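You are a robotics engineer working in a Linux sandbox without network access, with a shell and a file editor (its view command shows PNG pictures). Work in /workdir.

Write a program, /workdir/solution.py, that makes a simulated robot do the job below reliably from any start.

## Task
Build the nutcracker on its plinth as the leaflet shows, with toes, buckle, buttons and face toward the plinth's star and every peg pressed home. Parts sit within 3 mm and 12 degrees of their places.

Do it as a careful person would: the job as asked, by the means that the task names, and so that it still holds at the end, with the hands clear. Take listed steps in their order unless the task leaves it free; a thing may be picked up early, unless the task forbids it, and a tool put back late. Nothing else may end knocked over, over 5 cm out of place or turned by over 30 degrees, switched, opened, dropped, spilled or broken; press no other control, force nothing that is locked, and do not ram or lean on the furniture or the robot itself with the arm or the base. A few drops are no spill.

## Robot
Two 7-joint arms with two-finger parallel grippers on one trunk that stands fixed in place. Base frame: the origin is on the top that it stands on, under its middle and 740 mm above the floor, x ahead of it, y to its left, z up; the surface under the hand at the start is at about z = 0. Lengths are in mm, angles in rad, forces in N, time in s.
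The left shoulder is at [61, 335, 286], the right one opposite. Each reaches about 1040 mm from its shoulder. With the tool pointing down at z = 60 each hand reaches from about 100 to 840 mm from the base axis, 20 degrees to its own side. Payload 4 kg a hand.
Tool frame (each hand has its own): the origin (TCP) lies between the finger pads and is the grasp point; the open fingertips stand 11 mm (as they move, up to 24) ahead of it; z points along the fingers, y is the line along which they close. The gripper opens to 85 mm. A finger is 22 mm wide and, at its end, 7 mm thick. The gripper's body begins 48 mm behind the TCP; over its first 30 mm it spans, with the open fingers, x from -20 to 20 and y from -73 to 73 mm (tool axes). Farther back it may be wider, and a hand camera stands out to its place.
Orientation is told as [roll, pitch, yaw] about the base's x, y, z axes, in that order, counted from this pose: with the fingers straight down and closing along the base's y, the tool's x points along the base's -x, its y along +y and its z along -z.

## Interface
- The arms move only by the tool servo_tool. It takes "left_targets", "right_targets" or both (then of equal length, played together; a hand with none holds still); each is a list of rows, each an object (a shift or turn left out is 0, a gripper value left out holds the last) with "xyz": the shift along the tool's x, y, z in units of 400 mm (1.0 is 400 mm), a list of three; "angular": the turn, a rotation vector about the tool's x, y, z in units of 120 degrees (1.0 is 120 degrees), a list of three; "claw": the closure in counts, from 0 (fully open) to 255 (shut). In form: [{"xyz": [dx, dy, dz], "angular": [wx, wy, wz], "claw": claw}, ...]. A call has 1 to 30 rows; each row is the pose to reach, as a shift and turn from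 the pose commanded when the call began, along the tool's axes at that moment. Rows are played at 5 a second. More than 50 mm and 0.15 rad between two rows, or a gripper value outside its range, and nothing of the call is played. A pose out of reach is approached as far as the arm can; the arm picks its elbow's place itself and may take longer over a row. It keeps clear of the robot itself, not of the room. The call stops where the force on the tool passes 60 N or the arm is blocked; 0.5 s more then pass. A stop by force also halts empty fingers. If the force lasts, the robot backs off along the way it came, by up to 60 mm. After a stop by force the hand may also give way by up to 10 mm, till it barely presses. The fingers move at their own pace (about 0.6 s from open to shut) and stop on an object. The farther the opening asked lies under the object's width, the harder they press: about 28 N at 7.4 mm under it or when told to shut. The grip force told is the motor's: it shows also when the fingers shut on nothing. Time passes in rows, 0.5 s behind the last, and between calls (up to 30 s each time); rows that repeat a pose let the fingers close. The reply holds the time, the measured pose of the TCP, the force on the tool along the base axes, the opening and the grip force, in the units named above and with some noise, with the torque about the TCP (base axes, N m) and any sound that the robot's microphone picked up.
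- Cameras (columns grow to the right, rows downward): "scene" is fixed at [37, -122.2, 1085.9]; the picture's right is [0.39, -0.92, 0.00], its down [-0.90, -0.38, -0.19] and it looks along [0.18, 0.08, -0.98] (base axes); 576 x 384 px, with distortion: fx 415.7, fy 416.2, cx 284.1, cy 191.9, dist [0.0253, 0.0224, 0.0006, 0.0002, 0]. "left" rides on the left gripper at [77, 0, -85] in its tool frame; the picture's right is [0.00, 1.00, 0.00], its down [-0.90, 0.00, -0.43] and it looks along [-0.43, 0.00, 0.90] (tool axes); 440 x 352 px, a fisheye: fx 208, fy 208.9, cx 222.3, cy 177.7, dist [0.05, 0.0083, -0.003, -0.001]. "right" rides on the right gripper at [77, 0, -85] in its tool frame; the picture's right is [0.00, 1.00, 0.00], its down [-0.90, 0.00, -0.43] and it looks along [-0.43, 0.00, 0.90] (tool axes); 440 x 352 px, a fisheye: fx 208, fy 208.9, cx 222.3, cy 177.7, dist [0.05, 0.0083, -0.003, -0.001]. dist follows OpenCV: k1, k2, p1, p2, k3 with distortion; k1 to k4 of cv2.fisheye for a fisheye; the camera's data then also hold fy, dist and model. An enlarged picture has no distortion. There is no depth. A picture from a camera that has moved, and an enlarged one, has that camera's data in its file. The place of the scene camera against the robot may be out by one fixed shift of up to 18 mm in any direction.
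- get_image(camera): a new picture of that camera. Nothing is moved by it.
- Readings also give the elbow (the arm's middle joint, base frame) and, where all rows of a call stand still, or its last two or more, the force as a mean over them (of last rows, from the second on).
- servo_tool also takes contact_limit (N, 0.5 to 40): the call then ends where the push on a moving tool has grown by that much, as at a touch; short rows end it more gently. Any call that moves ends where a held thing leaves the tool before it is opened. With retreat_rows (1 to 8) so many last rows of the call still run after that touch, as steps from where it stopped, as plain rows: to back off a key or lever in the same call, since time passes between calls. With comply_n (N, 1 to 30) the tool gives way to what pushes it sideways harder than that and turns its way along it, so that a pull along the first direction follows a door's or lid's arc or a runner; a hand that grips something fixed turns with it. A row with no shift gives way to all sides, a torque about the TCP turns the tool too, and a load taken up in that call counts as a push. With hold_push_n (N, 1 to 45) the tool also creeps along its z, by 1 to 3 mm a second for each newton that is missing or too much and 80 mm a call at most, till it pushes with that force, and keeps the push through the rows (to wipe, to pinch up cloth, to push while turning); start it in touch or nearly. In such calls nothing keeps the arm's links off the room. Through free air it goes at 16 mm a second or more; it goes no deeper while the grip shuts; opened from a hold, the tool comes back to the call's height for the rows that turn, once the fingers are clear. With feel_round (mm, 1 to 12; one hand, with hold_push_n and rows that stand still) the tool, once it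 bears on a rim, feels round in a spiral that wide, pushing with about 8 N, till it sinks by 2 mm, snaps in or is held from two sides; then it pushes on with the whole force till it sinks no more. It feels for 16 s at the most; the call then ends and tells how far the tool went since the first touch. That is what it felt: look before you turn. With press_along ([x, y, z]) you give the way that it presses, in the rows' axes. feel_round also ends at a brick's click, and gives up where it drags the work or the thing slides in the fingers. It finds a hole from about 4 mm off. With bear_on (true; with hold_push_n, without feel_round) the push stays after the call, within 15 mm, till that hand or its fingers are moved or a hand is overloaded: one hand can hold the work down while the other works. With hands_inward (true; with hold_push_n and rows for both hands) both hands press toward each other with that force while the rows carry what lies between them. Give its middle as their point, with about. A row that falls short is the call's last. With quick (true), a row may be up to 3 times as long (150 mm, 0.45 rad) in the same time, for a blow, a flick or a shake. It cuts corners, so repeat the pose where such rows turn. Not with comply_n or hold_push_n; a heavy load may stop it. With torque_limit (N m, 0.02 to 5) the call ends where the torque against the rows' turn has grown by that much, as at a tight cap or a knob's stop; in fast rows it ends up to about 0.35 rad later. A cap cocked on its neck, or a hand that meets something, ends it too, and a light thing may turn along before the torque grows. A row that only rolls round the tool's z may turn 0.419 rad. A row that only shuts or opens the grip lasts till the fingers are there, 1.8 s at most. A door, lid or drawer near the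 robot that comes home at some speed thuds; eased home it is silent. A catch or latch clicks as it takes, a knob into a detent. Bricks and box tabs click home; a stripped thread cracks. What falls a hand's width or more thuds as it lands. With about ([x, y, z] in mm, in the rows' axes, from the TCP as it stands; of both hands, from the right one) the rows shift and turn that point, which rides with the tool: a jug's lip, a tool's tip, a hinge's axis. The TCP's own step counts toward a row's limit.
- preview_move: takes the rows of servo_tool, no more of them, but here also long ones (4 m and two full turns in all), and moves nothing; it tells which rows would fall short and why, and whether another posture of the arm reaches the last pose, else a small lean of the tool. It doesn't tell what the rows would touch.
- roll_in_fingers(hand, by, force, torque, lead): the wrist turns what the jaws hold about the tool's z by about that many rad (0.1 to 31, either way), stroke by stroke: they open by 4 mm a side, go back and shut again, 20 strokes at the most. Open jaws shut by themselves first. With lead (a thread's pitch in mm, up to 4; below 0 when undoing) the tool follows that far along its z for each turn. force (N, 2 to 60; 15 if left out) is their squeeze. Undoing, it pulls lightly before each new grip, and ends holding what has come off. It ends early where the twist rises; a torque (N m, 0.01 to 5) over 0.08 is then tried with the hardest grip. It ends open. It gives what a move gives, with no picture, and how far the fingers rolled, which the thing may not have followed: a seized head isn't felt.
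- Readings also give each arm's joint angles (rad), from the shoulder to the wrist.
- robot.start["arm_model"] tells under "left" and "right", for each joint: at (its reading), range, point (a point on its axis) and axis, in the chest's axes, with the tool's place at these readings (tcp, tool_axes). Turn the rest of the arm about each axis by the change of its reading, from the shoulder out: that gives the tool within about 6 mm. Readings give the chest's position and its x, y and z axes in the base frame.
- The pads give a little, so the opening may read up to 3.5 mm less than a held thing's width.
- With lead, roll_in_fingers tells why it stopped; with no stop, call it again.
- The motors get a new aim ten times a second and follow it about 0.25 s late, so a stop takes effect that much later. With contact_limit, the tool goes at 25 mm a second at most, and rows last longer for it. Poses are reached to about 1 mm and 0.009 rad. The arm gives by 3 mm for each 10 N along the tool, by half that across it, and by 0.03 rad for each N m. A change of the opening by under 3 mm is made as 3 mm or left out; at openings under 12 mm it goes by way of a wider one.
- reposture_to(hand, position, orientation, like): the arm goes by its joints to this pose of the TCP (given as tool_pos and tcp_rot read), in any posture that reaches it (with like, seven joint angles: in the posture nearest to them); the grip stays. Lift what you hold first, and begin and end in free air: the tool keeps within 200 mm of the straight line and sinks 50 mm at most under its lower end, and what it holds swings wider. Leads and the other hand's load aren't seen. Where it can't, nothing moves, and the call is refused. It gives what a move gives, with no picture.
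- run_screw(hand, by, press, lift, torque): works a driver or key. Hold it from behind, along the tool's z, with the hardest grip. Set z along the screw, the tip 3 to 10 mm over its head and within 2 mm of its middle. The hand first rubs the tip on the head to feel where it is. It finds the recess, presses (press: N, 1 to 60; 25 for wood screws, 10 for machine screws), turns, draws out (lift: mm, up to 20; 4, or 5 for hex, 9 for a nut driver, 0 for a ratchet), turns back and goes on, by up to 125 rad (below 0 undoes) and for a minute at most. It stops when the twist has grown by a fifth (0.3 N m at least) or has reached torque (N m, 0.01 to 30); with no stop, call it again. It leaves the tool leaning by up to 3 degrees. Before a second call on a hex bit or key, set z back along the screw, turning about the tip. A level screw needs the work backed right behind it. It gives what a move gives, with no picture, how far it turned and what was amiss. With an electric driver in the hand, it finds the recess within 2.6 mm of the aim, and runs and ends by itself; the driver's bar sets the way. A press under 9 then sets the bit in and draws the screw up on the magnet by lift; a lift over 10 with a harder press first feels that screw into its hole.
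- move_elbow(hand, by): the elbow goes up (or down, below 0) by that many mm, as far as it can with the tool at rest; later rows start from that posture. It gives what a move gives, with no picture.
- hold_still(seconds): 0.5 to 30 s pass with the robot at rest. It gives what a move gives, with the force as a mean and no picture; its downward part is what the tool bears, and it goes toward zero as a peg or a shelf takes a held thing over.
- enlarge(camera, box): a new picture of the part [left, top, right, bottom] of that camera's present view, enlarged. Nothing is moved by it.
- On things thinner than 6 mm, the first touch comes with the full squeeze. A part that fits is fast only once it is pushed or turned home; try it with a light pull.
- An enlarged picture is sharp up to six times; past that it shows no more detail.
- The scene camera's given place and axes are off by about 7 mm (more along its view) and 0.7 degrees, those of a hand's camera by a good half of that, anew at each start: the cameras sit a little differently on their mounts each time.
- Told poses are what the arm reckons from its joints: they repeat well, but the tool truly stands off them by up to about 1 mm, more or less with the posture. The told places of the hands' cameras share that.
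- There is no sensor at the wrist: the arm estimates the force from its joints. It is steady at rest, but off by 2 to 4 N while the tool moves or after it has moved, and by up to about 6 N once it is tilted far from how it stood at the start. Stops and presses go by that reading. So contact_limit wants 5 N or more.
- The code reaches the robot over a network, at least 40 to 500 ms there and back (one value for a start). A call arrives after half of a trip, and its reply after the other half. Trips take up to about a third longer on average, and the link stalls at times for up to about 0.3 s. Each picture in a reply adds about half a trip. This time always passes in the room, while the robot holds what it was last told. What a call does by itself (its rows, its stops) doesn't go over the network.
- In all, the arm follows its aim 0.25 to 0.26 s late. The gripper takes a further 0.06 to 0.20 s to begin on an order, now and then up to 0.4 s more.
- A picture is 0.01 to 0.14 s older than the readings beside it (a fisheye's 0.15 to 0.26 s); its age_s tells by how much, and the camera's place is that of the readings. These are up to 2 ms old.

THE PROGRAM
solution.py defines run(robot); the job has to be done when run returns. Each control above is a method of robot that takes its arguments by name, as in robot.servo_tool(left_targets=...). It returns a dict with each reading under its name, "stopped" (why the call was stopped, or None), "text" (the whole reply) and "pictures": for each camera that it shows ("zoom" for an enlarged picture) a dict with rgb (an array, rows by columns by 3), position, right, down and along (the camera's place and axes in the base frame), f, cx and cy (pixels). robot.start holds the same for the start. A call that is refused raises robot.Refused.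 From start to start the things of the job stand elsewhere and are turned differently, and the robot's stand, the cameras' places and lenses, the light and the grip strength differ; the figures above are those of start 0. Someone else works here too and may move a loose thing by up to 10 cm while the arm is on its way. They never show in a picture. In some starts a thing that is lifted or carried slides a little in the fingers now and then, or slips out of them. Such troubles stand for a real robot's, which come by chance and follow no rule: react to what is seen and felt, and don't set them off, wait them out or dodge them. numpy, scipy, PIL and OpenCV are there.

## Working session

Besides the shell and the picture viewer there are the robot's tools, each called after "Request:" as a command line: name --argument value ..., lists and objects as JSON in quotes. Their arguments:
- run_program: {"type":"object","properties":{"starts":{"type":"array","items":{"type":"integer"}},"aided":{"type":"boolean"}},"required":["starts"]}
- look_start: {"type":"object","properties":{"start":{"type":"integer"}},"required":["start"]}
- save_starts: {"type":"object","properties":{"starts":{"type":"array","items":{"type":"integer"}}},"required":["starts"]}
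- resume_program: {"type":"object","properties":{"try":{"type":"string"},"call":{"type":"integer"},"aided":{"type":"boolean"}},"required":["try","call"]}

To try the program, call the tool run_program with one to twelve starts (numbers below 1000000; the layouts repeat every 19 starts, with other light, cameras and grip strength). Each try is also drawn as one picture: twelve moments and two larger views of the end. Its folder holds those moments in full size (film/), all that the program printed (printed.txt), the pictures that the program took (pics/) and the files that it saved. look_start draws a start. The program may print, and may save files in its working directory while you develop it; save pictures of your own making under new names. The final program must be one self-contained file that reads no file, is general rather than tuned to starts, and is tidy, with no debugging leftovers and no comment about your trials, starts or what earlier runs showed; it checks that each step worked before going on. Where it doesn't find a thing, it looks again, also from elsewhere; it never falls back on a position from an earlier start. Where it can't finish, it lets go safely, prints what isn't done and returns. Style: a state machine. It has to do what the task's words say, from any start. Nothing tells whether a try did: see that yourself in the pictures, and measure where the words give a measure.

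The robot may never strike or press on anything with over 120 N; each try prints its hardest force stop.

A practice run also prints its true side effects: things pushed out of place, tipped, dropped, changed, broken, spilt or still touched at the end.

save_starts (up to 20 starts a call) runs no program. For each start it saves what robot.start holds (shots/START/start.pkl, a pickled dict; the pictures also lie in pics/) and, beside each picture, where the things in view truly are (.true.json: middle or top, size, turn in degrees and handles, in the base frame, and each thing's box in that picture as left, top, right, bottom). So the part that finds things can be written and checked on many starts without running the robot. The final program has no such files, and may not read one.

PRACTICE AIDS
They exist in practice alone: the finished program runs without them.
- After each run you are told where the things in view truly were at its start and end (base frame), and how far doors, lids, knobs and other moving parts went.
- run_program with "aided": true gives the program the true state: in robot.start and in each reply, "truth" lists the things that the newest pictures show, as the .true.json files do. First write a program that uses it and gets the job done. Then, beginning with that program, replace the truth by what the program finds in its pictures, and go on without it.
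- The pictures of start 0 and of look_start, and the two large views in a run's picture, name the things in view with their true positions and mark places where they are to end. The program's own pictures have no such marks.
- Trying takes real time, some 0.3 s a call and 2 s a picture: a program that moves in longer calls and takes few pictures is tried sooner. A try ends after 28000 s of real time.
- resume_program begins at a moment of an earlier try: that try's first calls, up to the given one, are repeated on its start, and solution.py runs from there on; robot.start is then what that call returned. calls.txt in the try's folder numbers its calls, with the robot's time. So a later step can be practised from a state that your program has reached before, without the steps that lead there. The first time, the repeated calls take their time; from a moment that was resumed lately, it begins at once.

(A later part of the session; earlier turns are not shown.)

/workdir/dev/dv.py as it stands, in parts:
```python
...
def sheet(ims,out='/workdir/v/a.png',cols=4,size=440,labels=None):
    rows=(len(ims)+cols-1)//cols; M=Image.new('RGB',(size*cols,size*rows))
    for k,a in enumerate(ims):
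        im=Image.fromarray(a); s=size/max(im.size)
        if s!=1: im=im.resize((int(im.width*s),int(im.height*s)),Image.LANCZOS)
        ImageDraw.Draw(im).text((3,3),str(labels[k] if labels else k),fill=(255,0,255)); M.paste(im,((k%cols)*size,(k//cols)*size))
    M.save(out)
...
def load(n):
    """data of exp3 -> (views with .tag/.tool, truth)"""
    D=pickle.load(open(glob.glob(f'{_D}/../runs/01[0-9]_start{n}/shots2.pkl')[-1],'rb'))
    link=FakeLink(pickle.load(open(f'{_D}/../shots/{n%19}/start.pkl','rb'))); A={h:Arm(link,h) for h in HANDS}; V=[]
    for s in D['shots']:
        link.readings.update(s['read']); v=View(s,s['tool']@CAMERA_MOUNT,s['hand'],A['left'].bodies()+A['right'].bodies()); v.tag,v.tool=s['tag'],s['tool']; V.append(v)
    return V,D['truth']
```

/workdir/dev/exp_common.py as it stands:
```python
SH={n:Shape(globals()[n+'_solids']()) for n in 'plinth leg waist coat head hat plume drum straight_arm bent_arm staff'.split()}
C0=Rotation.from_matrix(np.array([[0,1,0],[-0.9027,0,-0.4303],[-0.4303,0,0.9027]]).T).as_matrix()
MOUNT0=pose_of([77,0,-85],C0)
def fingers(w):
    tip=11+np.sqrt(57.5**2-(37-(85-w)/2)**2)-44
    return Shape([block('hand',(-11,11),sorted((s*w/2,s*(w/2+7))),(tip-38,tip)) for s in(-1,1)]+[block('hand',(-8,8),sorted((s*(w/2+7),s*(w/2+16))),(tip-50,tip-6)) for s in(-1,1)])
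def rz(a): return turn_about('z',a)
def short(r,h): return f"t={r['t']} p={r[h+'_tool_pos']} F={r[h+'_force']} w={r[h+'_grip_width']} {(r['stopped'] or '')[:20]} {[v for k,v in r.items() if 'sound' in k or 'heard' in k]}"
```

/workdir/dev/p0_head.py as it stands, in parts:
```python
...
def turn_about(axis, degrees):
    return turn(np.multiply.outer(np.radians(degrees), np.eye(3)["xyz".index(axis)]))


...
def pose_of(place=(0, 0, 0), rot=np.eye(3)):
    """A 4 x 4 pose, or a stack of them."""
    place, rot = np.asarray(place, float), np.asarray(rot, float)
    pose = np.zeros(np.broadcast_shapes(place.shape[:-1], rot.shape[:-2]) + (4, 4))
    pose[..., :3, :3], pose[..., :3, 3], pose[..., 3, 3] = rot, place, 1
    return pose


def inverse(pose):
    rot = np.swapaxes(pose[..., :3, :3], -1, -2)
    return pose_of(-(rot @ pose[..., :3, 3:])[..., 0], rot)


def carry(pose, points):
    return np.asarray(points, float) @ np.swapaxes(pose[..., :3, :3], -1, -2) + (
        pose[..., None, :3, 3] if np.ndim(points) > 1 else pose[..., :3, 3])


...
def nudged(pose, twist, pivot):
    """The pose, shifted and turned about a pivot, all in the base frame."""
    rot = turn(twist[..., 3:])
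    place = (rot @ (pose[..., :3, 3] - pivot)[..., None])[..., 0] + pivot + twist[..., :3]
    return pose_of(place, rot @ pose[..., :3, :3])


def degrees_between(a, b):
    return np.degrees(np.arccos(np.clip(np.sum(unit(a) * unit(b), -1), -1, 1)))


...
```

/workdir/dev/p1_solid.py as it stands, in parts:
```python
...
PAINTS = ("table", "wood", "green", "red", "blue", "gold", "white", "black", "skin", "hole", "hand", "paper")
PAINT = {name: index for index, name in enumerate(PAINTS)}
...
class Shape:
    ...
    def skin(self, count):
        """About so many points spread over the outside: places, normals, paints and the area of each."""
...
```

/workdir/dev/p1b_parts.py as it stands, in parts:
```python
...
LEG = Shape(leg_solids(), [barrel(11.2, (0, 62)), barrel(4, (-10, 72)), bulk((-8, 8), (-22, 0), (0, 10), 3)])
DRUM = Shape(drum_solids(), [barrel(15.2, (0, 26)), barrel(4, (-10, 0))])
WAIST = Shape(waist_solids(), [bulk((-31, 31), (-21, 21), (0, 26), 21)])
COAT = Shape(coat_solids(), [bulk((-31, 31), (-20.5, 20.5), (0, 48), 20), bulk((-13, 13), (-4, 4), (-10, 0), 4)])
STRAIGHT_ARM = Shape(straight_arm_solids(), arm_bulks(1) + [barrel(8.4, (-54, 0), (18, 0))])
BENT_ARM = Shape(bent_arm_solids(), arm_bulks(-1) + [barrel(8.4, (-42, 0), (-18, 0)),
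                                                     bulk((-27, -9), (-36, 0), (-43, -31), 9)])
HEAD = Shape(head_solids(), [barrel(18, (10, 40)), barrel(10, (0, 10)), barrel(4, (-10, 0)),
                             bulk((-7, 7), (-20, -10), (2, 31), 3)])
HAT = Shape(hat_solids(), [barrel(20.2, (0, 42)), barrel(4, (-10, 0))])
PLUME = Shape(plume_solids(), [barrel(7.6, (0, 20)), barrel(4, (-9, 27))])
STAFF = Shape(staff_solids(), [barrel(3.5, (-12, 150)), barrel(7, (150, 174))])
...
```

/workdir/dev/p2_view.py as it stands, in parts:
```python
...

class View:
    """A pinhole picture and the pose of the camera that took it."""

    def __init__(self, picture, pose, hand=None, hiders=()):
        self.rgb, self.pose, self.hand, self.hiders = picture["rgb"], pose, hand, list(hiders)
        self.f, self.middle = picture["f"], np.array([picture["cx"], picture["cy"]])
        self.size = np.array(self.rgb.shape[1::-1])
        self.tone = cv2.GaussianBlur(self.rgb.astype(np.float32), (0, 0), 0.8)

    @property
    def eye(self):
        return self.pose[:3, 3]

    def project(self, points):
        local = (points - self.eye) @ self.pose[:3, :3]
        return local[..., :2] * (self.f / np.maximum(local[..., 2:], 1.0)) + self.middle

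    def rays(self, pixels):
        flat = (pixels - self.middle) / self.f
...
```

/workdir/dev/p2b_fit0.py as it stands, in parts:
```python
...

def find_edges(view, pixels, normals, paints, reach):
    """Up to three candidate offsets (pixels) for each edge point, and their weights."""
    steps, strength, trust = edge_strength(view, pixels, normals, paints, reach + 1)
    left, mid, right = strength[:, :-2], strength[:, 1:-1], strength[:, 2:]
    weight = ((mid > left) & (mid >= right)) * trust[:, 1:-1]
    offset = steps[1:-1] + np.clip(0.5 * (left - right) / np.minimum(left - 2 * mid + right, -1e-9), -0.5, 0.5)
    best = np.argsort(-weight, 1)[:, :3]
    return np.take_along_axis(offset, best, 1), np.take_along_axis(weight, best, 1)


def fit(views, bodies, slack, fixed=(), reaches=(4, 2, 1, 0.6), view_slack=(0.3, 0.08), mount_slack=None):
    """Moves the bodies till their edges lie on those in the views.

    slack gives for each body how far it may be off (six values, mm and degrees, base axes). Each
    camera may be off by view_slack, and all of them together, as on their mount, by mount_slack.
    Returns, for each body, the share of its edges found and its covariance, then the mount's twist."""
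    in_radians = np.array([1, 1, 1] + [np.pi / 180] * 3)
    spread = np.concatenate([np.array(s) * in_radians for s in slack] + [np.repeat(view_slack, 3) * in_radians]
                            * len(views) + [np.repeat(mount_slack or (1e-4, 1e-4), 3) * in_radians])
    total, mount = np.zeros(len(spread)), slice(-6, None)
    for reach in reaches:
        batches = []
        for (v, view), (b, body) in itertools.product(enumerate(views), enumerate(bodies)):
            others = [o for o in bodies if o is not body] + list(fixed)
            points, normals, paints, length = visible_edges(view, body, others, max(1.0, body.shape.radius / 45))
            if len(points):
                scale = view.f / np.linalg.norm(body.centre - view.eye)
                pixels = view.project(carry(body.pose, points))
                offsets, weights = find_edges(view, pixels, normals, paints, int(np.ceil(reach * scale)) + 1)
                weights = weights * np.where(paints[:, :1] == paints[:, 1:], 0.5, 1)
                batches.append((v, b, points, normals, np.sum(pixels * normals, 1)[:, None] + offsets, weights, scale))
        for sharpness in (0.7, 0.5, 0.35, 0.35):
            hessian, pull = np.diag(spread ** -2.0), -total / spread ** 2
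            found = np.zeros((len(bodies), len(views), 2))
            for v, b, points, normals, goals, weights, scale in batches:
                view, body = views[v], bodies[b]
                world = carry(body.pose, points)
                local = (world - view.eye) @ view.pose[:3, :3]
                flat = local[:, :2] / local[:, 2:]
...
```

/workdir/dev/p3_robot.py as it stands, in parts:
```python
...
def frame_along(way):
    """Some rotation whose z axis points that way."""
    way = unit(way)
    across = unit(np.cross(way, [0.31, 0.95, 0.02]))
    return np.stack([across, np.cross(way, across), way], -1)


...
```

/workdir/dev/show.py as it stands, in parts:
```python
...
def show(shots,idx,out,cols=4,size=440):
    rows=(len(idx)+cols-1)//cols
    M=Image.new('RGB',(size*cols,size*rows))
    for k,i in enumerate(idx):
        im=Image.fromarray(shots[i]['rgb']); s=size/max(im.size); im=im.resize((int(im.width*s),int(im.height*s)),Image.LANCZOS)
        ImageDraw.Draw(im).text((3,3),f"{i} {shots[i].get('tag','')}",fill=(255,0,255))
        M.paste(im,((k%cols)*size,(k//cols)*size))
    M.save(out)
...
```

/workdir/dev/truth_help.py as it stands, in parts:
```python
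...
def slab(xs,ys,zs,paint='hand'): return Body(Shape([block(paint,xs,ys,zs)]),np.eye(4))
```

View /workdir/v/a.png

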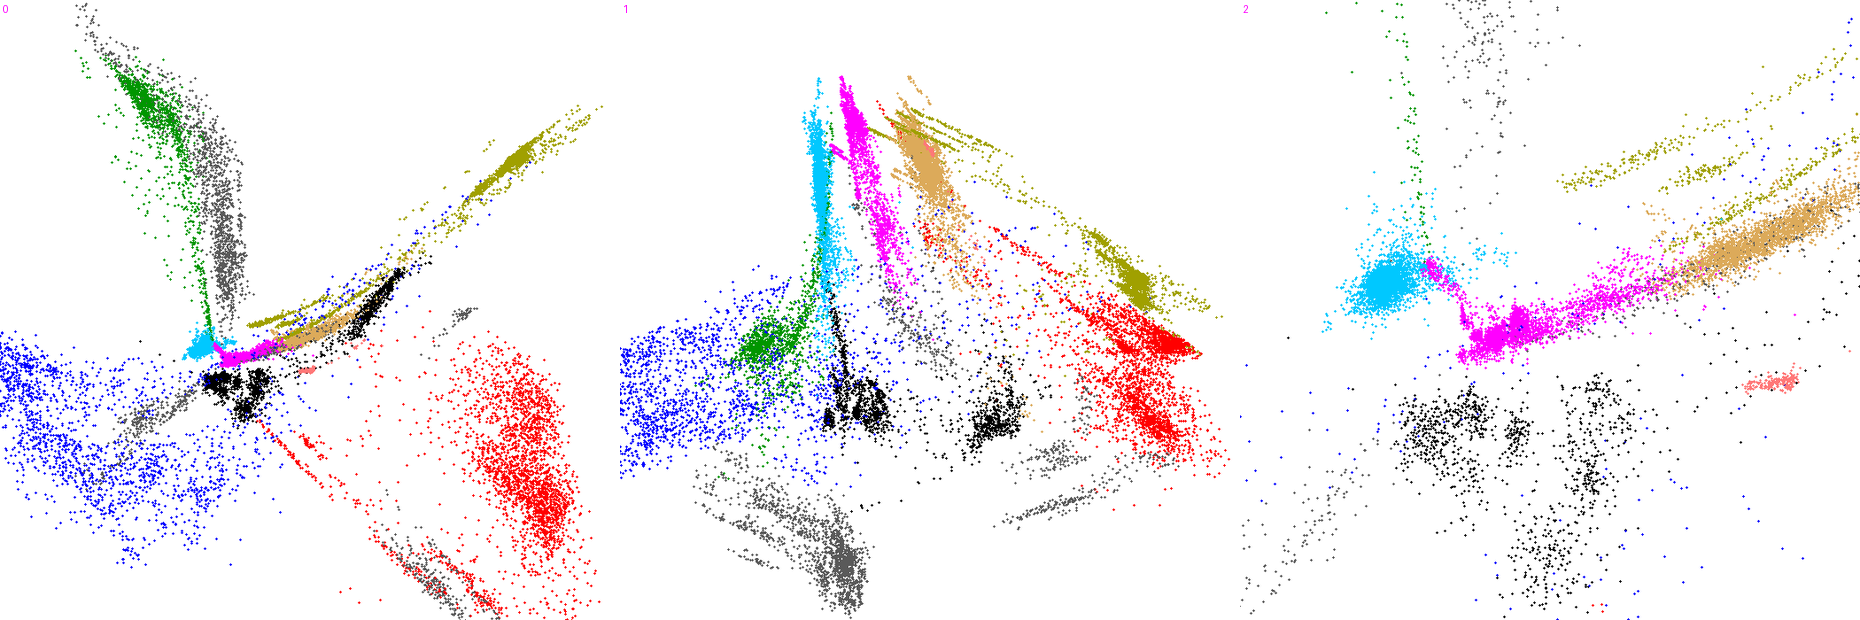

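```bash
cd /workdir/dev; mkdir -p old; mv cal*.py cal.pkl cal_left1.npy models0.py exp1.py exp2.py exp_common.py kin0.py old/; cp p2_view.py p2b_fit0.py old/; rm p2b_fit0.py
cat > gmm.py <<'EOF'
def fit_gmm(X,k,floor,it=60,seed=0):
    rng=np.random.default_rng(seed); best=None
    for rep in range(4):
        mu=X[rng.choice(len(X),k)]; C=np.array([np.cov(X.T)]*k); w=np.ones(k)/k
        for _ in range(it):
            d=X[:,None]-mu; p=w*np.exp(-.5*np.einsum('nki,kij,nkj->nk',d,np.linalg.inv(C),d))/np.sqrt(np.linalg.det(C))/15.75
            tot=p.sum(1,keepdims=True)+0.01; r=p/tot; n=r.sum(0)+1e-6; w=n/n.sum(); mu=r.T@X/n[:,None]; d=X[:,None]-mu
            C=np.einsum('nk,nki,nkj->kij',r,d,d)/n[:,None,None]+np.diag(np.square(floor))*.5
        L=np.log(tot).mean()
        if best is None or L>best[0]: best=(L,w,mu,C+np.diag(np.square(floor)))
    return best[1:]
def write_gmm(data,K):
    lines=[]
    for name,k in K.items():
        X=data[PAINT[name]]; X=X[np.random.default_rng(0).permutation(len(X))[:8000]]
        fl={'table':(.012,.006,.1),'white':(.015,.007,.1),'wood':(.02,.008,.1),'skin':(.04,.012,.12)}.get(name,(.06,.025,.12))
        w,mu,C=fit_gmm(X,k,fl)
        for i in np.argsort(-w):
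            if w[i]<.02: continue
            L=np.linalg.cholesky(C[i])
            lines.append(f'    ("{name}", {w[i]:.2f}, ({", ".join(f"{x:.3f}" for x in mu[i])}), ({", ".join(f"{x:.3f}" for x in L[np.tril_indices(3)])})),')
    open('p1c_tones.py','w').write('''

# ---------------------------------------------------------------- colours

# How each paint looks in light and shade, as Gaussians over (warmth, greenness, brightness):
# paint, weight, mean and the lower triangle of the covariance's Cholesky factor.
TONES = (
'''+'\n'.join(lines)+'\n)\n')
    print('\n'.join(lines))
EOF
cat > t.py <<'EOF'
exec(open('dv.py').read()); exec(open('gmm.py').read())
out,_=pickle.load(open('lab0.pkl','rb'))
def feat(rgb):
    l=np.log(rgb+20.); return np.stack([l[...,0]-l[...,2],l[...,1]-(l[...,0]+l[...,2])/2,l.mean(-1)],-1)
ref=np.array([[-.11,.02,5.05],[.42,.04,5.15]]); data={k:[] for k in range(9)}; rng=np.random.default_rng(0)
for o in out:
    F=feat(o['rgb']); p=o['paint']; m=p<2
    if m.sum()<200: continue
    F=F-np.median(F[m]-ref[p[m]],0)
    for k in range(9): G=F[p==k]; data[k].append(G[rng.permutation(len(G))[:150]])
data={k:np.concatenate(v) for k,v in data.items()}
data[8]=np.r_[data[8],rng.normal([.38,-.035,4.95],[.06,.015,.25],(600,3))]
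data[6]=np.r_[data[6],rng.normal([.03,0,5.0],[.04,.01,.25],(1500,3))]
write_gmm(data,dict(table=2,wood=2,green=2,red=2,blue=2,gold=2,white=3,black=2,skin=1))
EOF
python3 t.py
python3 - <<'EOF'
s=open('p2_view.py').read()
i=s.index('class View:'); j=s.index('    @property\n    def eye')
s='''

def tones_of(rgb):
    red, green, blue = np.moveaxis(np.log(rgb + np.float32(20)), -1, 0)
    return np.stack([red - blue, green - (red + blue) / 2, (red + green + blue) / 3], -1)


def paint_chances(tones):
    """For each tone, how likely it is of each paint."""
    flat = np.ascontiguousarray(tones.reshape(-1, 3).T, np.float32)
    chances = np.zeros((len(PAINTS), flat.shape[1]), np.float32)
    for paint, weight, mean, factor in TONES:
        lower = np.zeros((3, 3), np.float32)
        lower[np.tril_indices(3)] = factor
        square = np.sum((np.linalg.inv(lower) @ (flat - np.float32(mean)[:, None])) ** 2, 0)
        chances[PAINT[paint]] += weight / np.prod(np.diag(lower)) * (1 + square / 9) ** -6
    chances /= chances.sum(0) + 0.05
    chances[PAINT["hole"]] = 1 / (1 + np.exp((flat[2] - 3.95) / 0.12))
    chances[PAINT["paper"]] = chances[PAINT["white"]]
    return np.ascontiguousarray(chances.T).reshape(tones.shape[:-1] + (-1,))


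def colour_cast(tones, usual):
    """The shift that makes these tones those of bare table or wood."""
    plain, cast = np.array([[-0.11, 0.02, 5.05], [0.42, 0.04, 5.15]]), np.array(usual, float)
    for width in (0.1, 0.07, 0.05, 0.035, 0.035):
        off = tones[:, None] - plain - cast
        belief = np.exp(-0.5 * np.sum((off / (width * np.array([[1, 0.5, 9], [1.5, 0.5, 9]]))) ** 2, -1))
        belief /= belief.sum(1, keepdims=True) + 0.1
        cast += (np.einsum("nk,nkd->d", belief, off) + 60 * (usual - cast)) / (belief.sum() + 60)
    return cast


def pixel_grid(size, step):
    return np.stack(np.meshgrid(*(np.arange(0, n - step + 1, step) + (step - 1) / 2 for n in size)), -1)


def sample(image, pixels):
    flat = pixels.reshape(len(pixels), -1, 2).astype(np.float32)
    got = cv2.remap(image, flat[..., 0], flat[..., 1], cv2.INTER_LINEAR, borderMode=cv2.BORDER_REPLICATE)
    return got.reshape(pixels.shape[:-1] + image.shape[2:])


# ---------------------------------------------------------------- pictures

class View:
    """A pinhole picture, the pose of the camera that took it, and the robot's parts that hide things in it."""

    def __init__(self, picture, pose, hand, hiders):
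        self.rgb, self.pose, self.hand, self.hiders = picture["rgb"], pose, hand, hiders
        self.f, self.middle = picture["f"], np.array([picture["cx"], picture["cy"]])
        self.size = np.array(self.rgb.shape[1::-1])
        self.smooth = cv2.GaussianBlur(self.rgb.astype(np.float32), (0, 0), 0.8)
        self.chances = None

    def bare_tones(self, scene):
        """Tones from where table or wood should show."""
        pixels = pixel_grid(self.size, 10)
        paint = self.cast(scene + self.hiders, pixels.reshape(-1, 2))[1]
        return tones_of(sample(self.smooth, pixels)).reshape(-1, 3)[paint <= PAINT["wood"]]

    def develop(self, scene, usual):
        """Takes the colour cast out and tells the paints apart, at half size."""
        halved = sample(self.smooth, pixel_grid(self.size, 2))
        self.chances = paint_chances(tones_of(halved) - colour_cast(self.bare_tones(scene), usual))
        return self

    def chance_at(self, pixels, paints):
        column, row = np.moveaxis(np.clip((pixels + 0.5) // 2, 0, self.size // 2 - 1).astype(int), -1, 0)
        return self.chances[row, column, paints]

    def evidence(self, scene):
        """At half size: the log odds of each paint against what the scene puts there, and the scene's depth."""
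        pixels, small = pixel_grid(self.size, 4), self.chances.shape[1::-1]
        depth, paint = (cv2.resize(a.reshape(pixels.shape[:2]).astype(np.float32), small, interpolation=cv2.INTER_NEAREST)
                        for a in self.cast(scene + self.hiders, pixels.reshape(-1, 2))[:2])
        expected, around = np.zeros(paint.shape, np.float32), np.ones((3, 3), np.uint8)
        for k in np.unique(paint).astype(int):
            chance = self.chances[..., k] if k < PAINT["hand"] else np.maximum(self.chances[..., PAINT["white"]], 0.3)
            expected = np.maximum(expected, chance * cv2.dilate(np.uint8(paint == k), around))
        depth = np.minimum(depth, cv2.erode(np.where(paint == PAINT["hand"], depth, np.inf), around, iterations=2))
        return np.log((self.chances + 0.05) / (expected[..., None] + 0.05)), depth

'''+s[j:]
open('p2_view.py','w').write(s)
f=open('old/p2b_fit0.py').read()
i=f.index('def fit(')
f='''

def find_edges(view, pixels, normals, paints, reach):
    """Along each edge point's normal, the three offsets that look most like its edge, and how much."""
    steps = np.arange(-reach - 2, reach + 3.0)
    line = pixels[:, None] + normals[:, None] * steps[:, None]
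    along = (normals[:, ::-1] * [1, -1])[:, None]
    before, middle, after = (sample(view.smooth, line + along * k) for k in (-1.5, 0, 1.5))
    colour = (before + middle + after) / 3
    across = np.linalg.norm(colour[:, 2:] - colour[:, :-2], axis=2) / 2
    lengthwise = np.linalg.norm(after - before, axis=2)[:, 1:-1] / 3
    level = np.linalg.norm(colour[:, 1:-1], axis=2) + 40
    trust = across ** 2 / (across ** 2 + (0.025 * level) ** 2) * (across > 1.5 * lengthwise)
    known = paints < PAINT["hand"]
    change = 0
    for side, sign in enumerate((-1, 1)):
        here, there = (view.chance_at(line[:, 1:-1] + way * 3.5 * normals[:, None],
                                      np.minimum(paints[:, side, None], PAINT["hand"])) for way in (sign, -sign))
        change = change + (here - there) * (known[:, side] / np.maximum(known.sum(1), 1))[:, None]
    trust *= np.clip(0.25 + 1.3 * change, 0.02, 1)
    left, mid, right = across[:, :-2], across[:, 1:-1], across[:, 2:]
    weight = ((mid > left) & (mid >= right)) * trust[:, 1:-1]
    offset = steps[2:-2] + np.clip(0.5 * (left - right) / np.minimum(left - 2 * mid + right, -1e-9), -0.5, 0.5)
    best = np.argsort(-weight, 1)[:, :3]
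    return np.take_along_axis(offset, best, 1), np.take_along_axis(weight, best, 1)


'''+f[i:].replace('''                weights = weights * np.where(paints[:, :1] == paints[:, 1:], 0.5, 1)
''','')
open('p2b_fit.py','w').write(f)
EOF
cat > p2c_search.py <<'EOF'


# ---------------------------------------------------------------- searching for poses

class Witness:
    """Views that vouch for poses of a shape by its paints, given the rest of the scene."""

    def __init__(self, views, scene):
        self.views, self.evidence = views, [view.evidence(scene) for view in views]

    def weigh(self, shape, poses, count):
        """For each pose: the log odds summed over the area that shows, and that area (square mm)."""
        points, normals, paints, patch = shape.skin(count)
        points, normals = np.float32(points.T), np.float32(normals.T)
        total, shown = np.zeros(len(poses)), np.zeros(len(poses))
        centres = carry(poses, shape.centre)
        for view, (odds, depth) in zip(self.views, self.evidence):
            far = np.linalg.norm(centres - view.eye, axis=1)
            near = np.nonzero(view.inside(view.project(centres), -view.f * shape.radius / far.min()))[0]
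            if not len(near):
                continue
            seen = np.float32(inverse(view.pose) @ poses[near])
            local = seen[:, :3, :3] @ points + seen[:, :3, 3:]
            x, y, z = local[:, 0], local[:, 1], np.maximum(local[:, 2], 20)
            length = np.sqrt(x * x + y * y + z * z)
            column = np.floor((x / z * view.f + view.middle[0] + 0.5) / 2).astype(np.int32)
            row = np.floor((y / z * view.f + view.middle[1] + 0.5) / 2).astype(np.int32)
            inside = (column >= 0) & (column < depth.shape[1]) & (row >= 0) & (row < depth.shape[0])
            index = (row * depth.shape[1] + column) * inside
            facing = np.maximum(-np.sum((seen[:, :3, :3] @ normals) * local, 1), 0) / length
            area = facing * (inside & (length < depth.ravel()[index] + 3)) * (np.median(far[near]) / length) ** 2
            total[near] += patch * np.sum(area * odds.ravel()[index * odds.shape[2] + paints], 1)
            shown[near] += patch * area.sum(1)
        return total, shown

    def standing_out(self, points, paints):
        """Whether one of these paints shows at each point in all views that see it, and in some."""
        least = np.full(len(points), np.inf)
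        for view, (odds, depth) in zip(self.views, self.evidence):
            pixels = view.project(points)
            column, row = np.clip((pixels + 0.5) // 2, 0, view.size // 2 - 1).astype(int).T
            sees = view.inside(pixels) & (np.linalg.norm(points - view.eye, axis=1) < depth[row, column] + 3)
            best = cv2.dilate(cv2.blur(odds[..., paints].max(-1), (3, 3)), np.ones((5, 5), np.uint8))
            least[sees] = np.minimum(least, best[row, column])[sees]
        return np.isfinite(least) & (least > 0.7)

    def search(self, shape, seeds, spread, keep=12, settle=None, rounds=9):
        """Climbs from the best of the seeds by random steps of about the spread (six values, mm and
        degrees, base axes). Returns the poses reached and their scores, best first."""
        random = np.random.default_rng(len(seeds))
        scores = np.concatenate([self.weigh(shape, batch, 60)[0]
                                 for batch in np.array_split(seeds, len(seeds) // 4000 + 1)])
        poses = seeds[distinct(shape, seeds, scores, keep, max(spread[:3]) * 1.5)]
        for number in range(rounds):
            steps = random.normal(size=(len(poses), 30, 6)) * spread * 0.78 ** number
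            steps *= random.random(steps.shape) < 0.6
            steps[:, 0], steps[..., 3:] = 0, np.radians(steps[..., 3:])
            steps[:, 0] = 0
            tried = nudged(poses[:, None], steps, carry(poses, shape.centre)[:, None]).reshape(-1, 4, 4)
            tried = settle(shape, tried) if settle else tried
            scores = self.weigh(shape, tried, 200 if number < rounds - 3 else 700)[0].reshape(len(poses), -1)
            poses, scores = tried.reshape(-1, 30, 4, 4)[np.arange(len(poses)), scores.argmax(1)], scores.max(1)
            order = np.argsort(-scores)[:max(3, len(poses) * 3 // 4) if number > 1 else None]
            poses, scores = poses[order], scores[order]
        return poses, scores


def distinct(shape, poses, scores, count, apart):
    """The numbers of the best poses that differ from each other."""
    order = np.argsort(-scores)[:3000]
    marks = carry(poses[order], shape.centre + np.vstack([np.eye(3), -np.eye(3)]) * min(shape.radius, 60) / 2)
    chosen, free = [], np.ones(len(order), bool)
    while free.any() and len(chosen) < count:
        chosen.append(free.argmax())
        free &= np.linalg.norm(marks - marks[chosen[-1]], axis=2).max(1) > apart
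    return order[chosen]


@functools.lru_cache(None)
def resting_turns(shape):
    """Rotations in which a shape can lie or stand on a level top, all yaws included."""
    hull = ConvexHull(shape.corners)
    middle = shape.skin(200)[0].mean(0)
    downs = hull.equations[:, :3]
    heights = -(downs @ middle + hull.equations[:, 3])
    feet = middle + downs * heights[:, None]
    steady = (feet @ downs.T + hull.equations[:, 3]).max(1) < 0.05
    chosen = []
    for down in downs[steady][np.argsort(heights[steady])]:
        if all(degrees_between(down, other) > 35 for other in chosen):
            chosen.append(down)
    lying = np.swapaxes(frame_along(-np.array(chosen)), 1, 2)
    return (turn_about("z", np.arange(0, 360, 20))[:, None] @ lying).reshape(-1, 3, 3)


def poses_at(shape, centres, turns):
    """The shape with its centre at each of the places, in each of the rotations."""
    return pose_of(centres[:, None] - turns @ shape.centre, turns).reshape(-1, 4, 4)
EOF
sed -i 's/            steps\[:, 0\], steps\[..., 3:\] = 0, np.radians(steps\[..., 3:\])/            steps[..., 3:] = np.radians(steps[..., 3:])/' p2c_search.py
cat > t.py <<'EOF'
exec(open('dv.py').read())
TABLE=slab((-50,900),(-700,700),(-30,0),'table')
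col=np.array([(120,170,200),(220,170,90),(0,150,0),(255,0,0),(0,0,255),(255,220,0),(255,255,255),(0,0,0),(255,120,190)])
ims=[]
for n,ks in((2,(0,1,3,4,7)),(6,(0,3,4,7,1)),(8,(0,3,4,7,6))):
    V,T=load(n); V=[v for v in V if v.tag=='survey']
    u=colour_cast(np.concatenate([v.bare_tones([slab((80,420),(-480,480),(-30,0),'table')]) for v in V]),np.zeros(3)); print(u)
    for k in ks:
        v=V[k]; t=time.time(); v.develop([TABLE],u); c=v.chances[...,:9]
        ims+=[v.rgb,(c@col+(1-c.sum(-1,keepdims=True))*[255,0,255]).astype(np.uint8)]
print(time.time()-t)
sheet(ims,cols=10,size=190)
for s in (LEG,WAIST,COAT,HEAD,HAT,PLUME,DRUM,STAFF,BENT_ARM,STRAIGHT_ARM): R=resting_turns(s); print(len(R)//18,np.round(np.degrees(np.arccos(R[:len(R)//18,2,2]))))
EOF
python3 t.py
```

```text
    ("table", 0.88, (-0.112, 0.018, 5.068), (0.023, 0.002, 0.010, -0.053, -0.027, 0.178)),
    ("table", 0.12, (-0.065, 0.030, 4.564), (0.046, -0.003, 0.015, 0.065, -0.082, 0.185)),
    ("wood", 0.92, (0.422, 0.044, 5.145), (0.070, 0.011, 0.012, -0.086, -0.016, 0.156)),
    ("wood", 0.08, (0.535, 0.079, 4.785), (0.138, 0.017, 0.016, -0.154, -0.030, 0.183)),
    ("green", 0.76, (-0.359, 0.621, 4.196), (0.126, -0.035, 0.052, 0.010, -0.042, 0.171)),
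    ("green", 0.24, (-0.201, 0.330, 4.484), (0.143, -0.101, 0.121, 0.297, -0.207, 0.229)),
    ("red", 0.76, (1.562, -0.275, 4.067), (0.156, -0.061, 0.124, -0.025, -0.098, 0.232)),
    ("red", 0.24, (1.186, -0.578, 4.336), (0.445, -0.186, 0.086, -0.391, -0.037, 0.223)),
    ("blue", 0.64, (-0.842, -0.163, 3.990), (0.243, -0.066, 0.105, 0.054, -0.003, 0.250)),
    ("blue", 0.36, (0.008, -0.185, 4.140), (0.423, 0.171, 0.123, 0.152, 0.179, 0.244)),
    ("gold", 0.74, (1.484, 0.480, 4.543), (0.131, 0.035, 0.041, -0.071, -0.037, 0.163)),
    ("gold", 0.26, (0.439, 0.101, 5.279), (0.202, 0.036, 0.042, -0.061, -0.031, 0.157)),
    ("white", 0.53, (0.051, -0.010, 5.344), (0.038, 0.002, 0.012, -0.046, -0.003, 0.154)),
    ("white", 0.28, (0.011, 0.006, 4.983), (0.046, -0.006, 0.015, -0.079, 0.055, 0.237)),
    ("white", 0.19, (0.181, 0.007, 4.875), (0.077, 0.009, 0.011, -0.126, -0.034, 0.179)),
    ("black", 0.64, (0.074, -0.080, 3.958), (0.127, -0.003, 0.044, -0.058, 0.023, 0.219)),
    ("black", 0.36, (0.762, 0.120, 3.847), (0.132, 0.044, 0.047, 0.024, 0.032, 0.186)),
    ("skin", 1.00, (0.398, -0.037, 5.031), (0.075, -0.000, 0.019, 0.045, -0.010, 0.276)),
[ 0.   -0.01  0.03]
[ 0.09 -0.01  0.06]
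[-0.06 -0.01  0.05]
0.009940385818481445
8 [ 90.  90.  89.  89.  89. 101.  31. 180.]
6 [  0. 180.  94.  98.  98.  98.]
9 [ 90.  90. 180.  31.  31.  90.  90.  28.  28.]
16 [ 90.  90.  90.  90.  90.  90.  91.  91.  56.  56.  57.  57.  57. 180.  39.   0.]
13 [ 89.  89.  89.  89.  89.  89.  89.  89. 180.  32.  32.  32.  32.]
12 [ 93.  93.  93.  93.  93.  93.  93.  93.  93.  93. 180.   0.]
16 [180.  90.  90.  90.  90.  90.  90.  90.  90.  40.  40.  40.  40.  40.  40.   0.]
10 [ 89.  89.  89.  89.  89.  89.  89.  89. 180.   0.]
9 [ 87.  66.  87. 127.  84.  72. 105.   3. 180.]
5 [ 88.  88.  88.  71. 180.]
```

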